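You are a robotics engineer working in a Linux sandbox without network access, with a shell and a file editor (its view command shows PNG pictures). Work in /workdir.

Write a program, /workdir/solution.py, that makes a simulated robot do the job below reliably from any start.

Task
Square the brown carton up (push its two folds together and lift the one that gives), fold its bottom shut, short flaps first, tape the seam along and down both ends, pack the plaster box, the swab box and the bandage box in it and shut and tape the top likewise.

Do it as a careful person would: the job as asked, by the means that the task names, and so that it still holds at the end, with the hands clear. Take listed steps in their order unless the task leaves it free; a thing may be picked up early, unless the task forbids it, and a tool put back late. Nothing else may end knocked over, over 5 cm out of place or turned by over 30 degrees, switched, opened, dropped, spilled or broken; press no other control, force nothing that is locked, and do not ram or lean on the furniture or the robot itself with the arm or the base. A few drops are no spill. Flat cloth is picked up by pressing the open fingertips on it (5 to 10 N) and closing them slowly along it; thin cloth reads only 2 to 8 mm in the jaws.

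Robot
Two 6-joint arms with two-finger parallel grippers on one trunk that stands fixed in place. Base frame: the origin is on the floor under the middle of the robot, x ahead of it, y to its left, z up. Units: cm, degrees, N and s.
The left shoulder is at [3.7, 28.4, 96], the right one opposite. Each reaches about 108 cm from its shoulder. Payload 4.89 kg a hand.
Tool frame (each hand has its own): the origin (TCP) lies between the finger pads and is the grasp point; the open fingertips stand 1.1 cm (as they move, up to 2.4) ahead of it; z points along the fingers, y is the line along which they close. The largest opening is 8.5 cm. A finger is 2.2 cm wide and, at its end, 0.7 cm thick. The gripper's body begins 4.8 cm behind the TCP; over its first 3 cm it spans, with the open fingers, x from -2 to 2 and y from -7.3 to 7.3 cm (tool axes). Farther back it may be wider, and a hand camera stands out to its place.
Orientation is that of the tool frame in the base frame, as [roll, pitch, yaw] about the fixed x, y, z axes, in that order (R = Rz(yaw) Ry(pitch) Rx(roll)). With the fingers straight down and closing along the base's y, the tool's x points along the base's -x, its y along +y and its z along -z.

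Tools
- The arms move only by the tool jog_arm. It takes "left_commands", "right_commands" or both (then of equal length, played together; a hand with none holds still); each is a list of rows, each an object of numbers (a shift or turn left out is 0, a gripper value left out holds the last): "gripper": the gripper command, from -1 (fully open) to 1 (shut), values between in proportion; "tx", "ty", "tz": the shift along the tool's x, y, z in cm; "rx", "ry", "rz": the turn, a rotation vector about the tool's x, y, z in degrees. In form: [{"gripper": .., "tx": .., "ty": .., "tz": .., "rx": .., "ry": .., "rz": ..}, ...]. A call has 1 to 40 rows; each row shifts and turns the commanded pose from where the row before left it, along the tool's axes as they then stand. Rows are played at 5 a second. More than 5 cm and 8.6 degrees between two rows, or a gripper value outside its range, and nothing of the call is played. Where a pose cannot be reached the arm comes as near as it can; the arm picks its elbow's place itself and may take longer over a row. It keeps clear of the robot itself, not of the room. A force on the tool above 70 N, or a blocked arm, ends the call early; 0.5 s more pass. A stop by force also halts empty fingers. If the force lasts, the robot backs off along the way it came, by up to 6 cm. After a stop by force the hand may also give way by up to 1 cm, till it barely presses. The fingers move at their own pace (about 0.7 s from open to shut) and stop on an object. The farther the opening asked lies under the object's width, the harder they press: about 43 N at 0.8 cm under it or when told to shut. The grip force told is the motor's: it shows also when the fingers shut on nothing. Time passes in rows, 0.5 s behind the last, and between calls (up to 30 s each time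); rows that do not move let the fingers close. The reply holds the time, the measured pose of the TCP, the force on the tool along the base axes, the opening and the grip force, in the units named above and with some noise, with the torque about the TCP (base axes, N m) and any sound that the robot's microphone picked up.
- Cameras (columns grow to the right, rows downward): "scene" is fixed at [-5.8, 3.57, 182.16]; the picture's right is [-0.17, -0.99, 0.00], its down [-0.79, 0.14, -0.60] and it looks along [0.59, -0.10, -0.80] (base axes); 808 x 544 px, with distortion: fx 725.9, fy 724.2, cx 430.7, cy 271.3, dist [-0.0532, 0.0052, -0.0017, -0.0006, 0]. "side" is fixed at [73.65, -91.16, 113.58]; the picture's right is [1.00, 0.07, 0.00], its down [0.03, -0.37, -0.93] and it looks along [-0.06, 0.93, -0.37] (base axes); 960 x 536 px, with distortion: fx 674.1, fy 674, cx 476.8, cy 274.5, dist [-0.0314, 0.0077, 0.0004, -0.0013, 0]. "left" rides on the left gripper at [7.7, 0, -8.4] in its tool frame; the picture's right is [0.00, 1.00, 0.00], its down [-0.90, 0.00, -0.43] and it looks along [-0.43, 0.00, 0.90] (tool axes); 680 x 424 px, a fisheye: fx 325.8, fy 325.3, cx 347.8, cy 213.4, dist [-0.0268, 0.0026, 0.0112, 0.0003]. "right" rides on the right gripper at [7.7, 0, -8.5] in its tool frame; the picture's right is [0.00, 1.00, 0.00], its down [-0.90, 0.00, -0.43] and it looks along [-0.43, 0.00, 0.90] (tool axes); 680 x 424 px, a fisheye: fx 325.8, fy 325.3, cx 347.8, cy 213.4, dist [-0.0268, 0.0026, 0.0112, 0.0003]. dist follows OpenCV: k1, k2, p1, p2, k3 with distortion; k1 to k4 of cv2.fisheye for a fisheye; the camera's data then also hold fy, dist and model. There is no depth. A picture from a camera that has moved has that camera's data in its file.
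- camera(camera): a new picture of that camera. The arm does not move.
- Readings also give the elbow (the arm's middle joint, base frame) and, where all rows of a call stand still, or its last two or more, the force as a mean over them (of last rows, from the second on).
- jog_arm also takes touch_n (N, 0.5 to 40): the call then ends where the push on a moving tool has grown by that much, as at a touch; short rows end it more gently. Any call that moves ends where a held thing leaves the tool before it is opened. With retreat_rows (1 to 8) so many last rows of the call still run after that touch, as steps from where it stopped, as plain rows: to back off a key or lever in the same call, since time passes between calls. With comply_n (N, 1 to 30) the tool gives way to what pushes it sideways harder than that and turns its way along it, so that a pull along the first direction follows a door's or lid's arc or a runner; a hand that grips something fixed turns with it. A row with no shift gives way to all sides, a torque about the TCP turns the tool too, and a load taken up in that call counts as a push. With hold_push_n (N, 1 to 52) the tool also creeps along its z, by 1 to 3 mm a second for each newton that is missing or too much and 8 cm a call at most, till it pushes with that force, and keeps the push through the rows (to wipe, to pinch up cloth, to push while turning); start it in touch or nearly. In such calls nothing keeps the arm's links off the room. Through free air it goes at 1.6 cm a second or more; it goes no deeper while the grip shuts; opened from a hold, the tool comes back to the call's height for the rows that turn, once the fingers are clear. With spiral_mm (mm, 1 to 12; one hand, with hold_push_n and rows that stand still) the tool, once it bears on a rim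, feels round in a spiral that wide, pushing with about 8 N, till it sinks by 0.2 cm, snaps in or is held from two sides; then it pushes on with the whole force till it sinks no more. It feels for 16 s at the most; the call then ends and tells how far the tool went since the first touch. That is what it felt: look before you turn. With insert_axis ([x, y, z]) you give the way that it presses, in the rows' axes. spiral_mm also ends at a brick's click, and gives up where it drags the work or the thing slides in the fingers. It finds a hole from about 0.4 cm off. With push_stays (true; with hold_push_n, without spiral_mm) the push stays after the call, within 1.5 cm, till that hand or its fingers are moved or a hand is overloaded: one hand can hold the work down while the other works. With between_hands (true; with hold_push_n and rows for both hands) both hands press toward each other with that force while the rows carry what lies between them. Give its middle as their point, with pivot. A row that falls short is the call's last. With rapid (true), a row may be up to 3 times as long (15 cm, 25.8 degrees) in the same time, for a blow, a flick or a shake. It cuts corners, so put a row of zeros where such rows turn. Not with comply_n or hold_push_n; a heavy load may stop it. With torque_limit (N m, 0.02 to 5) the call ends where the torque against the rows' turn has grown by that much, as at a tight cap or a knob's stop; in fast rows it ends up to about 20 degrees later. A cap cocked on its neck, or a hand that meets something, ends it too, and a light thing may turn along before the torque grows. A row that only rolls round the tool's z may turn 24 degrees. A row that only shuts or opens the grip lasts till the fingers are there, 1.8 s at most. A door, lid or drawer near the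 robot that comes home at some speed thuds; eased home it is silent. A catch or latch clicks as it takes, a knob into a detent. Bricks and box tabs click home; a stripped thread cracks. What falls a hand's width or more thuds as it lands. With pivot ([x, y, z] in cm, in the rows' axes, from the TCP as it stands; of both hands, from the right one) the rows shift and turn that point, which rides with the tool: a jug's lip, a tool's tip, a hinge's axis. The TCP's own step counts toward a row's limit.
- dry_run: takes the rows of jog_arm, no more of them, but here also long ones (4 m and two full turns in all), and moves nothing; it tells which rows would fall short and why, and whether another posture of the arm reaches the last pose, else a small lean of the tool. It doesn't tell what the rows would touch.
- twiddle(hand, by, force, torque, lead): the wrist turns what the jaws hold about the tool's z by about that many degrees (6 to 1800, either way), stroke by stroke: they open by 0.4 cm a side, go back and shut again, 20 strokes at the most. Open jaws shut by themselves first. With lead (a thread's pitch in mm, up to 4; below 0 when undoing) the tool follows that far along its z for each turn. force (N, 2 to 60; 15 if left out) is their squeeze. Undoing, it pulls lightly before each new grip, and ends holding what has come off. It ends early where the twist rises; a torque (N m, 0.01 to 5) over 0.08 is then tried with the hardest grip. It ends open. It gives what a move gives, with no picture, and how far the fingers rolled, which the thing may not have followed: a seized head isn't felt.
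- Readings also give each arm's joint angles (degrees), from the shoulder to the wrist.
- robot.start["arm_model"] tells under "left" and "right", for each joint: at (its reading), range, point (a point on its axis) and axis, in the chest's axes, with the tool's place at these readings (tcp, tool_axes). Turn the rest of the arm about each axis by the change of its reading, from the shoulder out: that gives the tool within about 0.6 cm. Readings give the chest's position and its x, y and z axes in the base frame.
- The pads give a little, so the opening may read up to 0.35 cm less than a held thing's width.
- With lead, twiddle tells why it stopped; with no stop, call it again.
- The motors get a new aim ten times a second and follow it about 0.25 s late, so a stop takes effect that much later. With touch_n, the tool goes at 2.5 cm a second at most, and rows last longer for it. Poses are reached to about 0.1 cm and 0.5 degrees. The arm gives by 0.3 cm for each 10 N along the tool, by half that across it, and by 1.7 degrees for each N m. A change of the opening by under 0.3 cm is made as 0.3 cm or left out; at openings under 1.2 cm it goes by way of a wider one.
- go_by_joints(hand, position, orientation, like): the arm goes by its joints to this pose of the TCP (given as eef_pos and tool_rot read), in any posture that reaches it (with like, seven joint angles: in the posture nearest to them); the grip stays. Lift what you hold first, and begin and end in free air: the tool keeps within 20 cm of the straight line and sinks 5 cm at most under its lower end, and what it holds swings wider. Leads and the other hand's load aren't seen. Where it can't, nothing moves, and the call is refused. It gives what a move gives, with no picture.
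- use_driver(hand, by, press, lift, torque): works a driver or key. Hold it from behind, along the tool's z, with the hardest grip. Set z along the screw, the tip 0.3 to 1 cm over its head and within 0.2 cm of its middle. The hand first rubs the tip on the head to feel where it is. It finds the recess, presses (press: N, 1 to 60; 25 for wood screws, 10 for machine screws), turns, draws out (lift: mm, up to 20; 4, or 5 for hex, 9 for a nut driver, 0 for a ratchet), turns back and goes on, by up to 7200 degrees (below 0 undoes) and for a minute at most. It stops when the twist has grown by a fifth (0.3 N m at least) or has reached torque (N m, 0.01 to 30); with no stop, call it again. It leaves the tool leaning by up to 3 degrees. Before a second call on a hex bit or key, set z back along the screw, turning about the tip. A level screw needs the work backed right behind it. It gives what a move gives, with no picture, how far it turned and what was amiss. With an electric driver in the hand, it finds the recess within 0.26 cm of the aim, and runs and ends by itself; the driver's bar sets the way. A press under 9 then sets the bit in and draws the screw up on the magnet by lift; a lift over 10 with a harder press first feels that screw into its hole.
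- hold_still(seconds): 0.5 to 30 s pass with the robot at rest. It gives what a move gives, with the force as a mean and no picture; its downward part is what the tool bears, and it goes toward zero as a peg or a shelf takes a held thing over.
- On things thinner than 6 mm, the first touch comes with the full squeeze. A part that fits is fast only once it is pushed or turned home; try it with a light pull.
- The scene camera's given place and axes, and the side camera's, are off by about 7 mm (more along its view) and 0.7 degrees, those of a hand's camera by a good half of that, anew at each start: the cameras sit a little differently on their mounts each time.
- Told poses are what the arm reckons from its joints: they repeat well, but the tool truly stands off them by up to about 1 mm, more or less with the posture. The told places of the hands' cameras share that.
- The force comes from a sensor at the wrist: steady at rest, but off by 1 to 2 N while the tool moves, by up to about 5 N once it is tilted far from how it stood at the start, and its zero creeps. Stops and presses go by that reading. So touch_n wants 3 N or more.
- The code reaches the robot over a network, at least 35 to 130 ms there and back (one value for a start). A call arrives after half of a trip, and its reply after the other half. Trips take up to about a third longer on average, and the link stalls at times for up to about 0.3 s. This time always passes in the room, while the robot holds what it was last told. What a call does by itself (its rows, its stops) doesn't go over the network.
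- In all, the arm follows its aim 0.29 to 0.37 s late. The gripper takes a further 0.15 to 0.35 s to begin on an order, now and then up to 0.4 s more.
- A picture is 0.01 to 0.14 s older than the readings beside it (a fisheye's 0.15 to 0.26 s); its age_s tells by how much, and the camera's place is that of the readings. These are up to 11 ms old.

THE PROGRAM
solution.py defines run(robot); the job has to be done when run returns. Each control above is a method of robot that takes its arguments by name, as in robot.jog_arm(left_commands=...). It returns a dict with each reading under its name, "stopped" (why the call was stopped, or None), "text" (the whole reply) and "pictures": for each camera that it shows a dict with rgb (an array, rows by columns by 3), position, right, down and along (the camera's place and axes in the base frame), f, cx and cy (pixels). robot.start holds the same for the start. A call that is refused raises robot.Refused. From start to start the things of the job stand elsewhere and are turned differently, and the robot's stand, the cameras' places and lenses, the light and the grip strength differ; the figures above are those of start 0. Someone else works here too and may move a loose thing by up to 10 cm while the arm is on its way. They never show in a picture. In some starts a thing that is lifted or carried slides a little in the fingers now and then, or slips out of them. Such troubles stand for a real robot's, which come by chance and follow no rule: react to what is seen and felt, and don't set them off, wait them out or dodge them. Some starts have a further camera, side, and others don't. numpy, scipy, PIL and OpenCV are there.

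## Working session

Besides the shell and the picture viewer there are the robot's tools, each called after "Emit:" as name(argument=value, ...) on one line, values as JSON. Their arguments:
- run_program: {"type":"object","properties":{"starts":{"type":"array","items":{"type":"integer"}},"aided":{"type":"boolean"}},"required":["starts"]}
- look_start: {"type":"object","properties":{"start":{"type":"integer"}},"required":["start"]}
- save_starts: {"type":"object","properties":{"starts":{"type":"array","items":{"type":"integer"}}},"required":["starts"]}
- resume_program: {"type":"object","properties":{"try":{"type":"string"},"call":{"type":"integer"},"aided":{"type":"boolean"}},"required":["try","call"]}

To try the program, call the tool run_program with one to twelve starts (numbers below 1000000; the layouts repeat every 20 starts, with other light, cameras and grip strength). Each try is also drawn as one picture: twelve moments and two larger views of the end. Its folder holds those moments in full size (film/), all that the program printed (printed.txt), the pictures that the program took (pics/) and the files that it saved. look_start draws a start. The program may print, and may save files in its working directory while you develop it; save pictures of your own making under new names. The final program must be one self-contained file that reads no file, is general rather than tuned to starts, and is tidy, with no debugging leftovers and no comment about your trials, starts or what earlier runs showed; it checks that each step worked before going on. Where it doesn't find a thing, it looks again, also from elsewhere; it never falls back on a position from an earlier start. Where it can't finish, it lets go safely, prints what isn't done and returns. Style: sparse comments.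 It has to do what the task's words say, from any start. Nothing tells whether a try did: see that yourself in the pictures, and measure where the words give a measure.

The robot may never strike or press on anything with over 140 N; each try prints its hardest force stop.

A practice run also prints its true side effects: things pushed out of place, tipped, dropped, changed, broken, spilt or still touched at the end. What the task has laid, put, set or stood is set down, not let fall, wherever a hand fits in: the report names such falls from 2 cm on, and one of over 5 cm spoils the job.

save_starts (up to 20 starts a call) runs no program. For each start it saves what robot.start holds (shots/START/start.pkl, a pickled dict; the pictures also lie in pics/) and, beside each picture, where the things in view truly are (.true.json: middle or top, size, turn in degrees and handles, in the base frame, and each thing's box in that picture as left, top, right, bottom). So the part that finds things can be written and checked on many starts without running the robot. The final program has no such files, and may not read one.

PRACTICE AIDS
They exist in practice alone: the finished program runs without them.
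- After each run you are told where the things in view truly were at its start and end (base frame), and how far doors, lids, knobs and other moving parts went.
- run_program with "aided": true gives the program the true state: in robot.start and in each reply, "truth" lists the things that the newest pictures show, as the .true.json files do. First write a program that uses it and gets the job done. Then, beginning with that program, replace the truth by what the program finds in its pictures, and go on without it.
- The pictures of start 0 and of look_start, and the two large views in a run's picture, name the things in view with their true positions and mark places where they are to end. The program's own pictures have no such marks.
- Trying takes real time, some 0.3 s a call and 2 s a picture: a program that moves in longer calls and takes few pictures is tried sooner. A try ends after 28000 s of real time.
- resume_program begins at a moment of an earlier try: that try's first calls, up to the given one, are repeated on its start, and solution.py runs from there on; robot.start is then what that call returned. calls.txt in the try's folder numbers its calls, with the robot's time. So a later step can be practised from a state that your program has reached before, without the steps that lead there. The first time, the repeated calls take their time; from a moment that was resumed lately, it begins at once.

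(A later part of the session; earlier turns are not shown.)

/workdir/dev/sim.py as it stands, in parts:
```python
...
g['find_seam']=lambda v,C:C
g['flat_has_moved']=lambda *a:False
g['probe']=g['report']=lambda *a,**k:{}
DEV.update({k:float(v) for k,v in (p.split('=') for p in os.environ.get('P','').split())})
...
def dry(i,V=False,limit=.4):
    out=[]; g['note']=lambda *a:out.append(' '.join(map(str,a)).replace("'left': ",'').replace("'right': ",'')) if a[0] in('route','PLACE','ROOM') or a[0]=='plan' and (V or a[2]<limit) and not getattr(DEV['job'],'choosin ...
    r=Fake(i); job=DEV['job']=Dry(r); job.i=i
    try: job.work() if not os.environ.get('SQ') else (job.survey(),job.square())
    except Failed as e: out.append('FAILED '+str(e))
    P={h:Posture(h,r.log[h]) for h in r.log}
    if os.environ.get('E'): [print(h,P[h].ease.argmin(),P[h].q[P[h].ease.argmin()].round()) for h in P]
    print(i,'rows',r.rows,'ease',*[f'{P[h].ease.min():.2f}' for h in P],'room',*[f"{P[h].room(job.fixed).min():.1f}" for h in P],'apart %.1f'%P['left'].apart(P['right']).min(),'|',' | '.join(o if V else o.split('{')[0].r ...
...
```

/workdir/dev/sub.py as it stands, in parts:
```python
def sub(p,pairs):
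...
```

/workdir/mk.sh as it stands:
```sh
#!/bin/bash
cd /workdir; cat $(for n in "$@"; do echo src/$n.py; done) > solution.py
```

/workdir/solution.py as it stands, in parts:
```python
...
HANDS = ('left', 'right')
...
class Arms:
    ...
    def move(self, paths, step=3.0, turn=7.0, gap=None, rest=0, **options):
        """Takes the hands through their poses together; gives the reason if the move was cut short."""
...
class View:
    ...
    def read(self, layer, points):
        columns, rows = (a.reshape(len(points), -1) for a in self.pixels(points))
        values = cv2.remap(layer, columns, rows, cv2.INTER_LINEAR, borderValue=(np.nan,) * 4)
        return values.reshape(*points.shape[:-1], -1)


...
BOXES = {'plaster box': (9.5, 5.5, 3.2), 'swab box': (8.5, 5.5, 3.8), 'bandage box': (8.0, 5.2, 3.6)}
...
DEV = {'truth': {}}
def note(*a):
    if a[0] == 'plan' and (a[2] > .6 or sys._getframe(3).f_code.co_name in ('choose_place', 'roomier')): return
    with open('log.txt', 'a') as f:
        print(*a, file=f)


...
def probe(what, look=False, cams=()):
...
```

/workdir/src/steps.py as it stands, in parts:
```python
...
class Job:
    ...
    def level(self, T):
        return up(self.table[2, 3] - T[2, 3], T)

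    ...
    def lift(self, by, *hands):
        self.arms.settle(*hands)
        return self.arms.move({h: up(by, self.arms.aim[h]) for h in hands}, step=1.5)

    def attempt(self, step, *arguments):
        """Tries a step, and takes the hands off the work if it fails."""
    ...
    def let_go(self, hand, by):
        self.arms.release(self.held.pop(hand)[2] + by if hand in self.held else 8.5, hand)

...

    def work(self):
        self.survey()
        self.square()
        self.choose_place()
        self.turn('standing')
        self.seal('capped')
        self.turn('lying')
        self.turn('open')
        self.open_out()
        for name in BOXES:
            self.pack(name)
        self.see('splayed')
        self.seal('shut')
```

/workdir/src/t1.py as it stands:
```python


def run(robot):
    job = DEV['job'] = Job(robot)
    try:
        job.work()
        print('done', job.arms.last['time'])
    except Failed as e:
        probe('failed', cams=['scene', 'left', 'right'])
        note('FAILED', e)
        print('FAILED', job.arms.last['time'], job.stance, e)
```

```bash
cd /workdir && time python3 dev/sim.py
```

```text
0 rows 1955 ease 0.45 1.02 room 3.6 2.1 apart 4.5 | ROOM None 0.83 | PLACE 0.38 [-11.  -20.1] 0
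1 rows 1944 ease 1.12 1.13 room 0.7 2.1 apart 4.5 | ROOM None 0.71 | PLACE 0.33 [ -5.  -18.3] 10 | route -0.42
2 rows 1949 ease 1.64 1.11 room 1.4 2.1 apart 4.5 | ROOM [ 3. -3.] 0.5 | ROOM None 0.7 | PLACE 0.4 [ -8.  -20.1] 0
3 rows 2078 ease 1.28 0.13 room 0.9 1.4 apart 3.6 | ROOM [ 6.4 -2.1] 0.58 | ROOM None 0.78 | PLACE 0.07 [ -8.  -14.4] 48 | take the gun 0.35  | hold the carton from behind 0.23  | turn the carton over 0.31  | fold the front flap 0.2  | take the gun 0.35  | route -0.46 | hold the carton from behind 0.23 
4 rows 1954 ease 0.63 1.04 room 1.7 2.1 apart 2.5 | ROOM None 0.47 | square the carton 0.27  | square the carton 0.27  | PLACE 0.43 [ -8.  -18.3] 10 | route -0.25 | route -0.35
5 rows 1961 ease 0.03 0.70 room 2.4 2.1 apart 2.1 | ROOM None 0.83 | PLACE 0.25 [ -5.  -20.1] 0 | hold the carton from behind 0.25 
6 rows 1907 ease 0.88 1.01 room 3.5 2.1 apart 4.2 | ROOM None 1.2 | PLACE 0.4 [ -8.  -20.1] 0
7 rows 1991 ease 1.40 1.02 room 3.3 2.1 apart 4.5 | ROOM [-3.  0.] 0.55 | ROOM None 0.75 | PLACE 0.34 [ -8.  -18.3] 10 | route -0.26
8 rows 1982 ease 0.92 1.21 room 3.8 2.1 apart 4.4 | ROOM [-6.   0.6] 0.78 | ROOM None 0.98 | PLACE 0.4 [ -8.  -20.1] 0
9 rows 2090 ease 0.02 0.56 room 2.9 2.1 apart 3.3 | ROOM [-6.4 -1.9] 0.74 | ROOM None 0.94 | PLACE 0.4 [ -8.  -20.1] 0 | take the gun -0.26  | take the gun -0.26  | take the gun -0.56 
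10 rows 1909 ease 1.91 1.03 room 3.0 2.1 apart 4.5 | ROOM None 0.83 | PLACE 0.44 [ -5.  -18.3] 10 | route -0.26
11 rows 1939 ease 0.95 1.39 room 0.9 2.1 apart 3.0 | ROOM None 0.7 | PLACE 0.33 [-11.  -20.1] 0 | route -0.32 | route -0.33 | pack the bandage box 0.36  | route -0.36
12 rows 1990 ease 1.00 0.85 room 3.7 2.1 apart 4.3 | ROOM [-0.3 -3. ] 0.76 | ROOM None 0.96 | PLACE 0.4 [ -8.  -20.1] 0
13 rows 1901 ease 1.69 1.00 room 1.5 2.1 apart 4.5 | ROOM None 0.83 | PLACE 0.4 [ -8.  -20.1] 0
14 rows 1982 ease 1.45 0.83 room 2.3 2.1 apart 4.5 | ROOM [-5.9  0.9] 0.49 | ROOM None 0.69 | PLACE 0.38 [-11.  -20.1] 0
15 rows 2019 ease 0.78 1.06 room 4.4 2.1 apart 4.5 | ROOM [-3.  -0.4] 0.6 | ROOM None 0.8 | PLACE 0.38 [-11.  -20.1] 0
16 rows 1914 ease 0.87 0.68 room 3.8 2.1 apart 4.4 | ROOM None 0.83 | PLACE 0.4 [ -8.  -20.1] 0
17 rows 1958 ease 1.31 0.24 room 3.2 2.6 apart 1.9 | ROOM None 0.44 | square the carton 0.24  | square the carton 0.24  | PLACE 0.41 [ -5.  -20.1] 0
18 rows 1989 ease 0.31 0.64 room 3.0 2.1 apart 3.7 | ROOM [-0. -3.] 0.84 | ROOM None 1.04 | PLACE 0.4 [ -8.  -20.1] 0
19 rows 2018 ease 1.12 1.12 room 3.4 2.1 apart 4.3 | ROOM [-6.   0.7] 0.47 | ROOM None 0.67 | PLACE 0.4 [ -8.  -20.1] 0
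real	3m35.413s
user	3m33.890s
sys	0m1.085s
```

```bash
cd /workdir && cat src/eyes.py
```

```text
# ---------------------------------------------------------------- pictures

class View:
    """A picture with its camera; `tone` holds the log of its brightness, red over green and green over blue."""

    def __init__(self, picture, offset=(0, 0, 0)):
        self.axes = np.array([picture[k] for k in ('right', 'down', 'along')], np.float32)
        self.place = np.float32(picture['position'] + np.dot(offset, self.axes))
        self.focal = np.float32([picture['f'], picture.get('fy', picture['f'])])
        self.centre = np.float32([picture['cx'], picture['cy']])
        self.dist = np.float32([*picture.get('dist', ()), 0, 0, 0, 0, 0])
        self.fisheye = picture.get('model') == 'fisheye'
        rgb = cv2.GaussianBlur(np.float32(picture['rgb']), (0, 0), 0.7)
        r, g, b = np.log(rgb + 6).transpose(2, 0, 1)
        self.tone = np.dstack([(r + g + b) / 3, r - g, g - b])
        self.hidden = rgb.max(2) < 4

    def pixels(self, points):
        x, y, z = np.moveaxis((np.float32(points) - self.place) @ self.axes.T, -1, 0)
        k, r = self.dist, np.hypot(x, y) + 1e-6
        if self.fisheye:
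            t = np.arctan2(r, z)
            scale = t * (1 + t * t * (k[0] + t * t * (k[1] + t * t * (k[2] + t * t * k[3])))) / r
        else:
            t = np.minimum(r / np.maximum(z, 1e-3), 1.5)
            scale = t * (1 + t * t * (k[0] + t * t * k[1])) / r
        return x * scale * self.focal[0] + self.centre[0], y * scale * self.focal[1] + self.centre[1]

    def rays(self, columns, rows):
        points = np.float64(np.dstack([np.ravel(columns), np.ravel(rows)]))
        K = np.array([[self.focal[0], 0, self.centre[0]], [0, self.focal[1], self.centre[1]], [0, 0, 1]])
        undo = cv2.fisheye.undistortPoints if self.fisheye else cv2.undistortPoints
        d = np.column_stack([undo(points, K, np.float64(self.dist[:4])).reshape(-1, 2), np.ones(points.shape[1])]) @ self.axes
        return d / norm(d, axis=1, keepdims=True)

    def hide(self, centres, radii):
        """Leaves out what lies behind these balls."""
        height, width = self.hidden.shape
        columns, rows = np.meshgrid(np.arange(2, width, 4), np.arange(2, height, 4))
        away = centres - self.place
        near = norm(away, axis=1) > radii + 0.5
        hit = self.rays(columns, rows) @ away[near].T > np.sqrt((away[near] ** 2).sum(1) - radii[near] ** 2)
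        self.hidden |= cv2.resize(np.uint8(hit.any(1)).reshape(rows.shape), (width, height)) > 0

    def layer(self, image, blur=0):
        image = np.float32(image).reshape(*self.hidden.shape, -1)
        if blur > 0.5:
            image = cv2.GaussianBlur(image, (0, 0), blur).reshape(image.shape)
        return np.where(self.hidden[..., None], np.float32('nan'), image)

    def read(self, layer, points):
        columns, rows = (a.reshape(len(points), -1) for a in self.pixels(points))
        values = cv2.remap(layer, columns, rows, cv2.INTER_LINEAR, borderValue=(np.nan,) * 4)
        return values.reshape(*points.shape[:-1], -1)


def edges(lines, piece):
    """Cuts lines (start, end, the normals of their two faces) into pieces of the same form."""
    pieces = []
    for a, b, *faces in np.array(lines, float):
        n = max(1, round(norm(b - a) / piece))
        pieces += [(a + (b - a) * i / n, a + (b - a) * (i + 1) / n, *faces) for i in range(n)]
    return np.float32(pieces)


def cuboid(size, piece, T=np.eye(4)):
    """The edges of a block that stands on the origin of T."""
    axes, half = T[:3, :3].T, np.asarray(size) / 2
    lines = []
    for k, s, t in itertools.product(range(3), (-1, 1), (-1, 1)):
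        i, j = (k + 1) % 3, (k + 2) % 3
        middle = T[:3, 3] + half[2] * axes[2] + s * half[i] * axes[i] + t * half[j] * axes[j]
        lines.append((middle - half[k] * axes[k], middle + half[k] * axes[k], s * axes[i], t * axes[j]))
    return edges(lines, piece)


def outline(corners, piece):
    """The edges of a level shape whose corners run anticlockwise."""
    return edges([(corners[k - 1], corners[k], Z, Z) for k in range(len(corners))], piece)


def strip(u0, u1, v0, v1, z0, z1, piece):
    return outline([(u0, v0, z0), (u1, v0, z1), (u1, v1, z1), (u0, v1, z0)], piece)


def contrast(view, layer, model, poses, reach, signed):
    """For each pose of a model, how well its edges show, summed, and how many of them could show."""
    R, at = np.float32(poses[:, :3, :3].transpose(0, 2, 1)), np.float32(poses[:, None, :3, 3])
    along = (model[:, 1] - model[:, 0]) @ R
    middle = (model[:, 1] + model[:, 0]) / 2 @ R + at
    ray = middle - view.place
    distance = norm(ray, axis=-1, keepdims=True)
    facing = np.minimum((model[:, 2] @ R * ray).sum(-1), (model[:, 3] @ R * ray).sum(-1)) < -0.05 * distance[..., 0]
    across = np.cross(along, ray)
    across *= np.maximum(reach, 1.2 * distance / view.focal[0]) / (norm(across, axis=-1, keepdims=True) + 1e-6)
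    points = middle[:, :, None] + along[:, :, None] * np.float32([[-0.33], [0], [0.33]])
    step = view.read(layer, points + across[:, :, None]) - view.read(layer, points - across[:, :, None])
    step = np.maximum(step.mean((2, 3)), 0) if signed else norm(step.mean(2), axis=-1)
    seen = facing & np.isfinite(step)
    return np.where(seen, step / (step + 0.15), 0).sum(1), seen.sum(1)


def search(score, guess, span, step, fine, motion=None, keep=6):
    """The pose near a guess with the best score, from grids that grow finer; score(poses, step) rates them."""
    def poses(places):
        if motion:
            return motion(places)
        D = np.tile(np.eye(4), (len(places), 1, 1))
        D[:, :2, 3] = places[:, :2]
        D[:, :3, :3] = Rotation.from_euler('z', places[:, 2], degrees=True).as_matrix()
        return guess @ D

    def rate(places):
        return np.concatenate([score(poses(places[i:i + 4000]), step[0]) for i in range(0, len(places), 4000)])

    step = np.array(step, float)
    places = np.array(list(itertools.product(*[np.arange(-round(a / b), round(a / b) + 1) * b for a, b in zip(span, step)])))
    around = np.array(list(itertools.product((-2, -1, 0, 1, 2), repeat=len(step))))
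    while True:
        scores, best = rate(places), []
        while len(best) < keep and scores.max() > -np.inf:
            best.append((scores.max(), places[scores.argmax()]))
            scores[np.abs((places - best[-1][1]) / step).max(1) < 2.5] = -np.inf
        if step[0] <= fine:
            return poses(best[0][1][None])[0], best[0][0]
        step, keep = step / 2, max(1, keep // 2)
        places = np.concatenate([place + around * step for _, place in best[:keep * 2]])


def fit(views, model, guess, span, step, image=lambda view: view.tone * (1, 2, 2), fine=0.07, signed=False, **how):
    """Finds a model of edges in the views; gives its pose and how well it shows, from 0 to 1.

    With `signed` the model is an outline, and the image has to be higher inside it.
    """
    images, layers = [image(view) for view in views], {}

    def score(poses, reach):
        if reach not in layers:
            layers[reach] = [v.layer(i, 0.25 * reach * v.focal[0] / norm(guess[:3, 3] - v.place)) for v, i in zip(views, images)]
        shown, seen = np.sum([contrast(v, l, model, poses, 0.6 * reach, signed) for v, l in zip(views, layers[reach])], 0)
        return shown / np.maximum(seen, 0.3 * len(model) * len(views))

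    return search(score, guess, span, step, fine, **how)


def camera_offset(picture, T, gap):
    """How far a hand's camera sits from where it is told to be, from where the finger pads show."""
    view = View(picture)
    lines = []
    for s in (-1, 1):
        corners = [(-1.1, 0, -3), (-1.1, 0, 0), (1.1, 0, 0), (1.1, 0.7, 0), (1.1, 0.7, -1), (1.1, 0, 0), (1.1, 0, -3.4)]
        corners = [(x + 0.1, s * (gap / 2 + y), tip(gap) - 0.1 + z) for x, y, z in corners]
        lines += [(corners[i], corners[i + 1], X, X) for i in (0, 1, 2, 3, 5)]
    found, score = fit([view], edges(lines, 0.55), T, (1.2,) * 3, (0.15,) * 3, lambda v: v.tone[..., 0] / 2, 0.015,
                       motion=lambda places: np.array([shift(p) for p in places]) @ T)
    return view.axes @ (T - found)[:3, 3], score


COLOURS = {'plaster box': lambda a, b: (a < -0.1) & (b < -0.3),
           'swab box': lambda a, b: (a < -0.22) & (b > -0.12),
           'bandage box': lambda a, b: (a > 0.2) & (a < 0.62) & (b < -0.2),
           'red': lambda a, b: (a > 0.55) & (b > -0.28) & (b < 0.3),
           'orange': lambda a, b: (a > 0.2) & (b > 0.36)}
TABLE, TABLE_TINT, LEAFLET = 72, (0.12, 0.055), spin(X, -29)
ROLLER = shift(14.2, -5.05, 2.9)
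LONG, SHORT, DEEP, FLAP, BOARD = 22.0, 15.0, 9.6, 7.5, 0.35

# The carton's bulk, how far the middle of that lies from the middle of its walls, and how high the latter is.
STANCES = {'flat': ((37, 24.6, 1.3), (7.5, 0), 0.6),
           'tube': ((22.7, 24.6, 15.7), (0, 0), 7.85),
           'standing': ((22.7, 15.7, 24.6), (0, 0), 12.3),
           'capped': ((22.7, 15.7, 17.45), (0, 0), 12.3),
           'lying': ((22.7, 17.45, 15.7), (0, -3.575), 7.85),
           'open': ((22.7, 15.7, 17.45), (0, 0), 5.15),
           'splayed': ((22.7, 22, 17.45), (0, 0), 5.15),
           'shut': ((22.7, 15.7, 10.3), (0, 0), 5.15)}
BOXES = {'plaster box': (9.5, 5.5, 3.2), 'swab box': (8.5, 5.5, 3.8), 'bandage box': (8.0, 5.2, 3.6)}


def coloured(view, name):
    return COLOURS[name](view.tone[..., 1], view.tone[..., 2]) & ~view.hidden & (view.tone[..., 0] > 3.2)


def patches(view, name, height):
    """The patches of a colour as they would lie at this height: area, middle and the hull's mask."""
    mask = cv2.morphologyEx(np.uint8(coloured(view, name)), cv2.MORPH_OPEN, np.ones((2, 2), np.uint8))
    count, labels = cv2.connectedComponents(cv2.dilate(mask, np.ones((9, 9), np.uint8)))
    found = []
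    for k in range(1, count):
        rows, columns = np.nonzero((labels == k) & (mask > 0))
        hull = cv2.convexHull(np.column_stack([columns, rows]))[:, 0]
        rays = view.rays(*hull.T)
        if len(rows) > 40 and rays[:, 2].max() < -0.2:
            points = view.place + rays * (height - view.place[2]) / rays[:, 2:]
            found.append((cv2.contourArea(np.float32(points[:, :2])), (points.max(0) + points.min(0)) / 2,
                          cv2.fillConvexPoly(np.zeros_like(mask), hull, 1)))
    return found


def find_box(views, name, height, allowed):
    """A small box that stands at this height: the pose of its foot, its size as it lies, and how well it shows."""
    seen = [(view, middle, mask) for view in views for area, middle, mask in patches(view, name, height + 2)
            if 12 < area < 160 and allowed(middle)]
    best, tried = (None, None, 0), []
    for _, middle, _ in seen:
        if any(norm(middle - other) < 3 for other in tried):
            continue
        tried.append(middle)
        masks = {view: mask for view, other, mask in seen if norm(middle - other) < 5}
        for order, cost in (((0, 1, 2), 0), ((0, 2, 1), 0.02), ((1, 2, 0), 0.04)):
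            size = np.array(BOXES[name])[list(order)]
            T, _ = fit(list(masks), cuboid(size, 1.5), flat(*middle[:2], height, 0), (2.4, 2.4, 90), (0.6, 0.6, 10),
                       lambda view: 0.2 * cv2.GaussianBlur(np.float32(masks[view]), (0, 0), 1), 0.3)
            T, score = fit(list(masks), cuboid(size, 1.5), T, (0.75, 0.75, 6), (0.15, 0.15, 2), fine=0.08, keep=2)
            if score - cost > best[2]:
                best = T, size, score - cost
    return best


def find_leaflet(views, height):
    """The middle of the foot of the leaflet, which stands along the back of the table."""
    inner = apply(LEAFLET, [(u, 0, w) for u in np.linspace(-19.5, 19.5, 9) for w in np.linspace(1.5, 28.5, 5)])
    outer = np.vstack([apply(LEAFLET, [(u, 0, w) for u in (-24, 24) for w in np.linspace(2, 28, 5)]),
                       [(u, -3, 0) for u in np.linspace(-20, 20, 8)]])
    layers = []
    for view in views:
        light, a, b = np.moveaxis(view.tone - np.median(view.tone[~view.hidden], axis=0), -1, 0)
        layers.append(view.layer(np.clip(-b / 0.1 - 0.3, 0, 1) * (np.abs(a + 0.07) < 0.15) * (light > -0.4), 3))

    def score(poses, _):
        points = np.vstack([inner, outer]) @ poses[:, :3, :3].transpose(0, 2, 1) + poses[:, None, :3, 3]
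        white = sum(np.nan_to_num(view.read(layer, points)[..., 0]) for view, layer in zip(views, layers))
        return white[:, :len(inner)].mean(1) - white[:, len(inner):].mean(1)

    L, _ = search(score, flat(70, 0, height, 0) @ spin(Z, -90), (66, 48, 100), (6, 6, 10), 1.5, keep=12)
    return settle_leaflet(views, L, 3)


def settle_leaflet(views, L, span):
    corners = apply(LEAFLET, [(-21, 0, 0), (21, 0, 0), (21, 0, 30.2), (-21, 0, 30.2)])
    sheet = edges([(corners[k - 1], corners[k], -LEAFLET[:3, 1], -LEAFLET[:3, 1]) for k in range(4)], 3)
    return fit(views, sheet, L, (span, span, 2 * span, span), (1, 1, 2, 1), fine=0.13, keep=2,
               motion=lambda places: np.array([L @ flat(x, y, z, yaw) for x, y, yaw, z in places]))


def find_flat(views, guess, span, turn):
    """The middle of the lower long wall of the flat carton, from its outline, its slots and its creases."""
    def dark(view):
        return -view.tone[..., 0]

    slots = [strip(3.7, 4.3, v - 3.6, v + 3.6, 1.3, 1.3, 1.5) for v in (-8.6, 8.6)]
    creases = [strip(*u, v - 0.3, v + 0.3, *z, 4) for v in (-4.85, 4.85) for u, z in (((-10, 3), (0.7, 1.2)), ((5, 25), (1.3, 1.3)))]
    shape = np.vstack([strip(-10.9, 25.9, -12.4, 12.4, 0.5, 0.9, 3), *slots])
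    F, _ = fit(views, shape, guess, (span, span, turn), (1, 1, 3), lambda v: v.tone @ np.float32([-1, 0, 3]), 0.5, True, keep=24)
    F, _ = fit(views, np.vstack([shape, *creases]), F, (0.8, 0.8, 2), (0.2, 0.2, 0.7), dark, 0.05, True, keep=2)
    return F, max(fit([view], np.vstack(slots), F, (0.4, 0.4, 0), (0.2, 0.2, 1), dark, 0.2, True)[1] for view in views)


def find_edge(views, L):
    """How far the table's front edge, with its yellow band, lies before the leaflet."""
    E, _ = fit(views, strip(-40, 40, -0.5, 0.5, -0.5, -0.5, 4), L @ shift(0, -30, 0), (0, 8, 2), (0.4, 0.4, 1),
               lambda view: 2 * view.tone[..., 2], 0.2, True)
    return -(inv(L) @ E)[1, 3]


def on_roll(radius, angles, z, axis=(3.35, 0.95)):
    return [(axis[0] + radius * cos(a), axis[1] + radius * sin(a), z) for a in angles]


def share(views, name, points):
    """How many of the points that are in view have this colour."""
    values = np.concatenate([view.read(view.layer(coloured(view, name)), np.array(points))[:, 0] for view in views])
    seen = np.isfinite(values)
    return values[seen].sum() / max(seen.sum(), len(points) / 2)


def find_gun(views, height, allowed):
    """The tape gun, lying on its side plate, and how well the colours of its handle, hub and roll fit."""
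    def model(piece):
        return np.vstack([cuboid((12.6, 2.2, 2.9), piece, shift(-8.8, -1.71, 1.4)),
                          outline(on_roll(3.7, range(0, 360, 20), 5.7), piece)])

    parts = (('red', [(a, -1.71, 4.3) for a in range(-14, -3)]), ('red', on_roll(2.8, range(0, 360, 30), 5.6)),
             ('orange', on_roll(4.6, range(0, 360, 30), 5.5)))
    seen = [(view, middle) for view in views for area, middle, _ in patches(view, 'red', height + 4)
            if area > 12 and allowed(middle)]
    best, tried = (None, 0), []
    for _, middle in seen:
        if any(norm(middle - other) < 6 for other in tried):
            continue
        tried.append(middle)
        near = list({view: 0 for view, other in seen if norm(middle - other) < 16})
        G, _ = fit(near, model(2), flat(*middle[:2], height, 0), (12, 12, 180), (1.5, 1.5, 8),
                   lambda view: 0.2 * np.float32(coloured(view, 'red')), 0.4)
        G, _ = fit(near, model(1.3), G, (0.6, 0.6, 3), (0.2, 0.2, 1), lambda v: v.tone[..., 1] - v.tone[..., 2] / 2, keep=2)
        best = max(best, (G, min(share(near, colour, apply(G, points)) for colour, points in parts)), key=lambda f: f[1])
    return best


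def find_held_gun(view, G):
    """The gun as it has dipped in the fingers, from the tape's edges on its roll and on its roller."""
    rims = [on_roll(5.3, range(220, 330, 15), 0.6), on_roll(5.3, range(325, 215, -15), 5.4),
            on_roll(1.25, range(210, 340, 20), 0.6, ROLLER[:2, 3]), on_roll(1.25, range(330, 200, -20), 5.4, ROLLER[:2, 3])]
    model = edges([(a, b, -Y, -Y) for rim in rims for a, b in zip(rim, rim[1:])], 2)
    return fit([view], model, G, (4.5,), (0.25,), lambda v: v.tone[..., 1] + v.tone[..., 2], 0.04, True,
               motion=lambda dips: np.array([G @ shift(-5, 0, 2.9) @ spin(Y, 3 * d) @ shift(5, 0, -2.9) for d, in dips]))


def find_seam(views, C):
    """The pose C of the shut carton's mouth, lined up with the seam or with the tape on it."""
    found = [fit(views, strip(-10.5, 10.5, -w, w, BOARD, BOARD, 2), C, (1, 6), (0.2, 1), lambda v: v.tone @ np.float32([-2, 1, 1]),
                 0.05, True, motion=lambda places: np.array([C @ flat(0, v, 0, yaw) for v, yaw in places])) for w in (0.15, 2.4)]
    return max(found, key=lambda f: f[1])[0]


def tape_shows(views, C):
    """How much the tape differs from the card beside it, piece by piece from the left end to the right."""
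    pieces = [(-11.35, z, -X) for z in (-3.9, -2.8, -1.6)] + [(u, BOARD, Z) for u in np.linspace(-9.8, 9.8, 9)]
    pieces += [(11.35, z, X) for z in (-1.6, -2.8, -3.9)]
    shows = np.full(len(pieces), np.nan)
    for view in views:
        layer = view.layer(view.tone, 1)
        for k, (u, z, normal) in enumerate(pieces):
            points = apply(C, [[(u, v, z) for v in side] for side in ((-1.4, -0.5, 0.5, 1.4), (-4.4, -3.5, 3.5, 4.4))])
            if unit(view.place - points[0, 0]) @ C[:3, :3] @ normal > 0.2:
                weights = (0, 0.5, 0.5) if normal[2] else (1, 2, 0)
                shows[k] = np.fmax(shows[k], np.subtract(*view.read(layer, points).mean(1)) @ weights)
    return shows


def tube(angle):
    """The edges of the carton that lies on a long wall, with this angle between its walls."""
    along, out = np.array([cos(angle), 0, sin(angle)]), np.array([-sin(angle), 0, cos(angle)])
    corners = [BOARD * Z + s * LONG / 2 * X + t * SHORT * along for s, t in ((-1, 0), (1, 0), (1, 1), (-1, 1))]
    normals, end, lines = [-Z, -out, Z, out], (DEEP / 2 + FLAP) * Y, []
    for k in range(4):
        a, b = (corners[i % 4] + BOARD * normals[k] for i in (k, k + 1))
        corner = corners[k] + BOARD * unit(normals[k] + normals[k - 1])
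        lines += [(a + s * end, b + s * end, normals[k], s * Y) for s in (-1, 1)]
        lines.append((corner - end, corner + end, normals[k], normals[k - 1]))
    return edges(lines, 3)


def find_tube(views, guess, wide):
    grid = ((15, 15, 28), (1.5, 1.5, 4)) if wide else ((10, 4, 9), (1, 1, 3))
    found = [(*fit(views, tube(a), guess, *grid, fine=0.5, keep=4 + 8 * wide), a) for a in range(12, 112, 5)]
    found = [(*fit(views, tube(a + b), T, (0.5, 0.5, 1.5), (0.25, 0.25, 0.75), fine=0.13, keep=1), a + b)
             for T, _, a in sorted(found, key=lambda f: -f[1])[:3] for b in range(-2, 3)]
    T, score, angle = max(found, key=lambda f: f[1])
    return T, angle, score if score > 0.48 else 0


def find_carton(views, stance, guess, wide=False):
    """The carton near a guess: its pose, the angle between its walls and how well it shows."""
    size, middle, _ = STANCES[stance]
    if stance == 'flat':
        F, score = find_flat(views, guess, 14, 30)
        return F, 0, score if score > 0.55 else 0
    if stance == 'tube':
        return find_tube(views, guess, wide)
    model = cuboid(size, 3, shift(*middle, 0))
    if stance == 'splayed':
        walls = cuboid(STANCES['shut'][0], 3)
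        flaps = [[(-11, s * 7.7, 10), (-11, s * 9.9, 17.1), (11, s * 9.9, 17.1), (11, s * 7.7, 10)] for s in (-1, 1)]
        flaps += [[(s * 11.2, -7.3, 10), (s * 11.2, -7.3, 17.1), (s * 11.2, 7.3, 17.1), (s * 11.2, 7.3, 10)] for s in (-1, 1)]
        model = np.vstack([walls[walls[:, :2, 2].min(1) < 10], edges([(*f[k:k + 2], Z, Z) for f in flaps for k in range(3)], 3)])
    T, score = fit(views, model, guess, (18, 18, 45) if wide else (11, 11, 24), (1, 1, 3), keep=12)
    return T, 90, score
```

```bash
cd /workdir && cat dev/sub.py && python3 - <<'EOF'
exec(open('dev/sub.py').read())
s=open('src/steps.py').read()
i=s.index("    def work(self):")
s=s[:i]+'''    # ------------------------------------------------------------ the whole

    def steps(self):
        return [('square the carton', [self.survey, self.square]),
                ('shut and tape its bottom', [self.choose_place, partial(self.turn, 'standing'), partial(self.seal, 'capped')]),
                ('turn it over', [partial(self.turn, 'lying'), partial(self.turn, 'open'), self.open_out]),
                *[('pack the ' + name, [partial(self.pack, name)]) for name in BOXES],
                ('shut and tape its top', [partial(self.see, 'splayed'), partial(self.seal, 'shut')])]

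    def give_up(self):
        """Sets down what is still held, and takes the hands clear."""
        for hand in list(self.held):
            if not self.attempt(self.put_back, hand) and hand in self.held:
                self.arms.move({hand: self.level(self.arms.aim[hand])}, step=0.5, touch_n=5)
                self.let_go(hand, 3.3)
        self.lift(8, *HANDS)


def run(robot):
    job = Job(robot)
    steps = job.steps()
    for k, (_, parts) in enumerate(steps):
        try:
            for part in parts:
                part()
        except (Failed, robot.Refused) as trouble:
            print(f'Stopped: {trouble}. Not done: ' + ', '.join(name for name, _ in steps[k:]) + '.')
            return job.give_up()
    print('The carton is packed, and taped at both ends.')
'''
open('src/steps.py','w').write(s)
open('src/t1.py','w').write('''

plain_run, plain_init, plain_give_up = run, Job.__init__, Job.give_up


def init(job, robot):
    DEV['job'] = job
    plain_init(job, robot)


def give_up(job):
    probe('failed', cams=['scene', 'left', 'right'])
    note('FAILED')
    plain_give_up(job)


Job.__init__, Job.give_up = init, give_up


def run(robot):
    plain_run(robot)
    print(DEV['job'].arms.last['time'], DEV['job'].stance)
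''')
t=open('dev/sim.py').read()
t=t.replace("try: job.work() if not","try: [p() for _,ps in job.steps() for p in ps] if not").replace("g['flat_has_moved']=lambda *a:False\n","")
open('dev/sim.py','w').write(t)
EOF
cat > final.py <<'EOF'
"""builds the final solution.py: src without the development calls"""
import ast, re, sys
src = ''.join(open(f'/workdir/src/{n}.py').read() for n in ('core', 'eyes', 'steps'))
lines = src.split('\n'); drop = set()
def devcall(e):
    if isinstance(e, ast.IfExp): e = e.body
    return isinstance(e, ast.Call) and isinstance(e.func, ast.Name) and e.func.id in ('note', 'probe', 'report', 'record')
for n in ast.walk(ast.parse(src)):
    if isinstance(n, ast.Expr) and devcall(n.value):
        drop |= set(range(n.lineno - 1, n.end_lineno))
out = '\n'.join(l for k, l in enumerate(lines) if k not in drop)
tree = ast.parse(out)
for f in ast.walk(tree):
    if isinstance(f, ast.FunctionDef):
        used = {n.id for n in ast.walk(f) if isinstance(n, ast.Name) and isinstance(n.ctx, ast.Load)}
        made = {n.id for n in ast.walk(f) if isinstance(n, ast.Name) and isinstance(n.ctx, ast.Store)}
        made |= {h.name for h in ast.walk(f) if isinstance(h, ast.ExceptHandler) and h.name} | {a.arg for a in f.args.args}
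        if made - used - {'_', 'self'}: print('unused in', f.name, made - used - {'_', 'self'})
names = set(re.findall(r'\w+', out))
for f in ast.walk(tree):
    if isinstance(f, (ast.FunctionDef, ast.ClassDef)) and len(re.findall(r'\b' + f.name + r'\b', out)) == 1 and f.name not in ('run',): print('never called', f.name)
open(sys.argv[1] if len(sys.argv) > 1 else '/workdir/solution.py', 'w').write(out)
print(len(out.split('\n')), 'lines; longest', max(map(len, out.split('\n'))))
EOF
python3 final.py /tmp/final.py; ./mk.sh core eyes steps dev t1; python3 dev/sim.py 3
```

```text
def sub(p,pairs):
    p=f'/workdir/src/{p}.py'; s=open(p).read()
    for a,b in pairs:
        if isinstance(a,tuple):
            assert s.count(a[0])==1,(s.count(a[0]),a); i=s.index(a[0]); j=s.index(a[1],i+1) if a[1] else len(s); s=s[:i]+b+s[j:]
        else:
            assert s.count(a)==1,(s.count(a),a); s=s.replace(a,b)
    open(p,'w').write(s)
unused in attempt {'trouble'}
unused in choose_place {'merit'}
unused in look {'trouble'}
1559 lines; longest 135
3 rows 2078 ease 1.28 0.13 room 0.9 1.4 apart 3.6 | ROOM [ 6.4 -2.1] 0.58 | ROOM None 0.78 | PLACE 0.07 [ -8.  -14.4] 48 | take the gun 0.35  | hold the carton from behind 0.23  | turn the carton over 0.31  | fold the front flap 0.2  | take the gun 0.35  | route -0.46 | hold the carton from behind 0.23 
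```

Emit:
run_program(starts=[63,60,61,62,66,70,71,72,76,78], aided=true)

```text
start 63: the program ran to its end; ended at 157 s after 55 calls; force stops 1, the hardest at 70 N; side effects: none; picture: runs/047_start63/film.png
truly, at the start (base frame, cm): brown carton middle [40.9, -14.1, 72.2], turned -99.0 degrees; plaster box middle [31.5, 13.5, 73.6], turned -103.0 degrees; brown carton inside top [36.8, -13.4, 79.8], turned -99.0 degrees; swab box middle [41.6, 7.5, 73.9], turned -87.0 degrees; bandage box middle [52.6, 12.3, 73.8], turned 164.0 degrees; carton leaflet middle [64.5, -23.2, 85.3], turned -90.0 degrees; brown carton back top flap middle [47.2, -30.2, 73.1], turned to 0.0 degrees (shut 90.0, open 0.0); brown carton right top flap middle [46.2, -33.6, 72.4], turned to -0.0 degrees (shut 90.0, open 0.0); red tape gun middle [50.3, -56.7, 74.9], turned -9.0 degrees; brown carton back wall middle [38.6, -28.9, 73.1], turned to 178.0 degrees (shut 90.0, open 0.0); brown carton front top flap middle [49.5, -15.4, 72.2], turned to 0.0 degrees (shut 90.0, open 0.0); brown carton right wall middle [38.1, -32.4, 72.4], turned to 2.0 degrees (shut 90.0, open 0.0); brown carton left top flap middle [49.6, -11.9, 72.8], turned to 0.0 degrees (shut 90.0, open 0.0); brown carton left wall middle [41.5, -10.6, 72.8], turned to 2.0 degrees (shut 90.0, open 0.0); brown carton right bottom flap middle [29.9, -31.1, 72.4], turned to -0.0 degrees (shut 90.0, open 0.0); brown carton back bottom flap middle [30.1, -27.6, 73.1], turned to 0.0 degrees (shut 90.0, open 0.0)
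truly, at the end (base frame, cm): brown carton middle [36.9, -18.5, 72.2], turned -50.0 degrees; plaster box middle [31.5, 13.5, 73.6], turned -103.0 degrees; brown carton inside top [33.7, -21.2, 79.8], turned -50.0 degrees; swab box middle [41.6, 7.5, 73.9], turned -87.0 degrees; bandage box middle [52.6, 12.3, 73.8], turned 164.0 degrees; brown carton back top flap middle [43.8, -13.2, 87.5], turned to 0.1 degrees (shut 90.0, open 0.0); brown carton back bottom flap middle [30.6, -24.3, 87.5], turned to 0.2 degrees (shut 90.0, open 0.0); brown carton back wall middle [37.2, -18.8, 87.5], turned to 91.5 degrees (shut 90.0, open 0.0)
truly, parts that move: brown carton back top flap turns from 90 (shut) to 0 (open) degrees: 0 at the start, 0 to 0.1 on the way, 0.1 at the end; brown carton right top flap turns from 90 (shut) to 0 (open) degrees: -0 at the start, -0 to 0.1 on the way, 0.1 at the end; brown carton back wall turns from 90 (shut) to 0 (open) degrees: 178 at the start, 45.3 to 178 on the way, 91.5 at the end; brown carton front top flap turns from 90 (shut) to 0 (open) degrees: 0 at the start, 0 to 1.1 on the way, 1.1 at the end; brown carton right wall turns from 90 (shut) to 0 (open) degrees: 2 at the start, 2 to 134.7 on the way, 88.5 at the end; brown carton left top flap turns from 90 (shut) to 0 (open) degrees: 0 at the start, 0 to 0 on the way, 0 at the end; brown carton left wall turns from 90 (shut) to 0 (open) degrees: 2 at the start, 2 to 134.7 on the way, 88.5 at the end; brown carton right bottom flap turns from 90 (shut) to 0 (open) degrees: -0 at the start, -0 to -0 on the way, -0 at the end
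Stopped: cannot make out the carton. Not done: shut and tape its bottom, turn it over, pack the plaster box, pack the swab box, pack the bandage box, shut and tape its top.
157.3 standing

start 60: the program ran to its end; ended at 602 s after 222 calls; force stops 0; side effects: none; picture: runs/047_start60/film.png
truly, at the start (base frame, cm): brown carton middle [72.1, -14.2, 72.2], turned -45.0 degrees; plaster box middle [44.4, -0.7, 73.6], turned 177.0 degrees; brown carton inside top [69.1, -17.1, 79.8], turned -45.0 degrees; swab box middle [53.0, 6.9, 73.9], turned -32.0 degrees; bandage box middle [67.6, 12.2, 73.8], turned -40.0 degrees; brown carton back bottom flap middle [76.6, -30.9, 73.1], turned to 0.0 degrees (shut 90.0, open 0.0); brown carton front bottom flap middle [66.0, -20.3, 72.2], turned to 0.0 degrees (shut 90.0, open 0.0); brown carton right bottom flap middle [79.3, -33.1, 72.4], turned to -0.0 degrees (shut 90.0, open 0.0); brown carton left bottom flap middle [63.8, -17.5, 72.8], turned to 0.0 degrees (shut 90.0, open 0.0); brown carton back wall middle [82.7, -24.8, 73.1], turned to 178.0 degrees (shut 90.0, open 0.0); brown carton left wall middle [69.6, -11.7, 72.8], turned to 2.0 degrees (shut 90.0, open 0.0); brown carton left top flap middle [75.4, -5.9, 72.8], turned to 0.0 degrees (shut 90.0, open 0.0)
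truly, at the end (base frame, cm): brown carton middle [70.9, -11.4, 77.0], turned -44.0 degrees; plaster box middle [69.6, -20.3, 74.3], turned 136.0 degrees; brown carton inside top [65.6, -16.9, 72.8], turned -44.0 degrees; swab box middle [61.9, -13.1, 74.6], turned 135.0 degrees; bandage box middle [68.9, -19.8, 77.7], turned -45.0 degrees; brown carton left top flap middle [60.4, -11.8, 81.4], turned to 90.0 degrees (shut 90.0, open 0.0); brown carton right top flap middle [70.9, -22.1, 81.4], turned to 90.0 degrees (shut 90.0, open 0.0); brown carton left wall middle [57.6, -9.2, 77.0], turned to 89.0 degrees (shut 90.0, open 0.0); brown carton right wall middle [73.7, -24.8, 77.0], turned to 89.0 degrees (shut 90.0, open 0.0); brown carton back top flap middle [63.1, -19.9, 81.8], turned to 90.1 degrees (shut 90.0, open 0.0); brown carton front top flap middle [68.3, -14.1, 81.8], turned to 90.3 degrees (shut 90.0, open 0.0); brown carton left bottom flap middle [60.4, -11.8, 72.5], turned to 89.7 degrees (shut 90.0, open 0.0); brown carton back wall middle [60.4, -22.6, 77.0], turned to 91.0 degrees (shut 90.0, open 0.0); brown carton right bottom flap middle [70.9, -22.1, 72.5], turned to 89.7 degrees (shut 90.0, open 0.0); brown carton back bottom flap middle [63.1, -19.9, 72.2], turned to 90.0 degrees (shut 90.0, open 0.0); brown carton front bottom flap middle [68.3, -14.1, 72.2], turned to 90.0 degrees (shut 90.0, open 0.0)
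truly, parts that move: brown carton back bottom flap turns from 90 (shut) to 0 (open) degrees: 0 at the start, -2.2 to 90.3 on the way, 90 at the end; brown carton front bottom flap turns from 90 (shut) to 0 (open) degrees: 0 at the start, -1.4 to 90.5 on the way, 90 at the end; brown carton right bottom flap turns from 90 (shut) to 0 (open) degrees: -0 at the start, -0 to 92.4 on the way, 89.7 at the end; brown carton left bottom flap turns from 90 (shut) to 0 (open) degrees: 0 at the start, 0 to 99.9 on the way, 89.7 at the end; brown carton back wall turns from 90 (shut) to 0 (open) degrees: 178 at the start, 45.6 to 178 on the way, 91 at the end; brown carton left wall turns from 90 (shut) to 0 (open) degrees: 2 at the start, 2 to 134.4 on the way, 89 at the end; brown carton left top flap turns from 90 (shut) to 0 (open) degrees: 0 at the start, 0 to 96.6 on the way, 90 at the end; brown carton back top flap turns from 90 (shut) to 0 (open) degrees: 0 at the start, -33.5 to 90.6 on the way, 90.1 at the end
The carton is packed, and taped at both ends.
601.3 shut

start 61: the program ran to its end; ended at 604 s after 223 calls; force stops 0; side effects: none; picture: runs/047_start61/film.png
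truly, at the start (base frame, cm): brown carton middle [52.7, -5.6, 72.2], turned -51.0 degrees; plaster box middle [29.4, 8.2, 73.6], turned 31.0 degrees; brown carton inside top [49.4, -8.2, 79.8], turned -51.0 degrees; swab box middle [42.2, 13.5, 73.9], turned 50.0 degrees; bandage box middle [49.4, 22.9, 73.8], turned 48.0 degrees; brown carton back bottom flap middle [55.3, -22.7, 73.1], turned to 0.0 degrees (shut 90.0, open 0.0); brown carton right bottom flap middle [57.8, -25.2, 72.4], turned to -0.0 degrees (shut 90.0, open 0.0); brown carton back wall middle [62.0, -17.3, 73.1], turned to 178.0 degrees (shut 90.0, open 0.0); brown carton right wall middle [64.2, -20.1, 72.4], turned to 2.0 degrees (shut 90.0, open 0.0); brown carton right top flap middle [70.7, -14.9, 72.4], turned to -0.0 degrees (shut 90.0, open 0.0); brown carton back top flap middle [68.8, -11.9, 73.1], turned to 0.0 degrees (shut 90.0, open 0.0); brown carton left top flap middle [57.0, 2.3, 72.8], turned to 0.0 degrees (shut 90.0, open 0.0); brown carton front bottom flap middle [45.9, -11.0, 72.2], turned to 0.0 degrees (shut 90.0, open 0.0); brown carton front top flap middle [59.4, -0.2, 72.2], turned to 0.0 degrees (shut 90.0, open 0.0); brown carton left wall middle [50.5, -2.8, 72.8], turned to 2.0 degrees (shut 90.0, open 0.0); brown carton left bottom flap middle [44.1, -8.0, 72.8], turned to 0.0 degrees (shut 90.0, open 0.0)
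truly, at the end (base frame, cm): brown carton middle [64.3, -7.5, 77.0], turned -30.0 degrees; plaster box middle [64.6, -16.7, 74.3], turned -30.0 degrees; brown carton inside top [60.5, -14.2, 72.8], turned -30.0 degrees; swab box middle [56.4, -12.1, 74.6], turned 151.0 degrees; bandage box middle [64.0, -16.5, 77.7], turned -29.0 degrees; brown carton left top flap middle [53.9, -10.5, 81.4], turned to 90.0 degrees (shut 90.0, open 0.0); brown carton right top flap middle [66.7, -17.7, 81.4], turned to 90.0 degrees (shut 90.0, open 0.0); brown carton left wall middle [50.6, -8.6, 77.0], turned to 91.1 degrees (shut 90.0, open 0.0); brown carton right wall middle [70.0, -19.7, 77.0], turned to 91.1 degrees (shut 90.0, open 0.0); brown carton back top flap middle [58.3, -17.4, 81.8], turned to 90.1 degrees (shut 90.0, open 0.0); brown carton front top flap middle [62.4, -10.9, 81.8], turned to 90.3 degrees (shut 90.0, open 0.0); brown carton left bottom flap middle [53.9, -10.5, 72.5], turned to 89.7 degrees (shut 90.0, open 0.0); brown carton back wall middle [56.3, -20.7, 77.0], turned to 88.9 degrees (shut 90.0, open 0.0); brown carton right bottom flap middle [66.7, -17.7, 72.5], turned to 89.7 degrees (shut 90.0, open 0.0); red tape gun middle [95.0, -32.5, 74.9], turned 27.0 degrees; brown carton front bottom flap middle [62.4, -10.9, 72.2], turned to 90.0 degrees (shut 90.0, open 0.0)
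truly, parts that move: brown carton back bottom flap turns from 90 (shut) to 0 (open) degrees: 0 at the start, -1.5 to 90.3 on the way, 90 at the end; brown carton right bottom flap turns from 90 (shut) to 0 (open) degrees: -0 at the start, -0 to 93.6 on the way, 89.7 at the end; brown carton back wall turns from 90 (shut) to 0 (open) degrees: 178 at the start, 45.2 to 178 on the way, 88.9 at the end; brown carton right wall turns from 90 (shut) to 0 (open) degrees: 2 at the start, 2 to 134.8 on the way, 91.1 at the end; brown carton right top flap turns from 90 (shut) to 0 (open) degrees: -0 at the start, -0 to 95.9 on the way, 90 at the end; brown carton back top flap turns from 90 (shut) to 0 (open) degrees: 0 at the start, -38.4 to 90.6 on the way, 90.1 at the end; brown carton left top flap turns from 90 (shut) to 0 (open) degrees: 0 at the start, 0 to 97.1 on the way, 90 at the end; brown carton front bottom flap turns from 90 (shut) to 0 (open) degrees: 0 at the start, -1.5 to 90.5 on the way, 90 at the end
The carton is packed, and taped at both ends.
603.4 shut

start 62: the program ran to its end; ended at 647 s after 237 calls; force stops 0; side effects: none; picture: runs/047_start62/film.png
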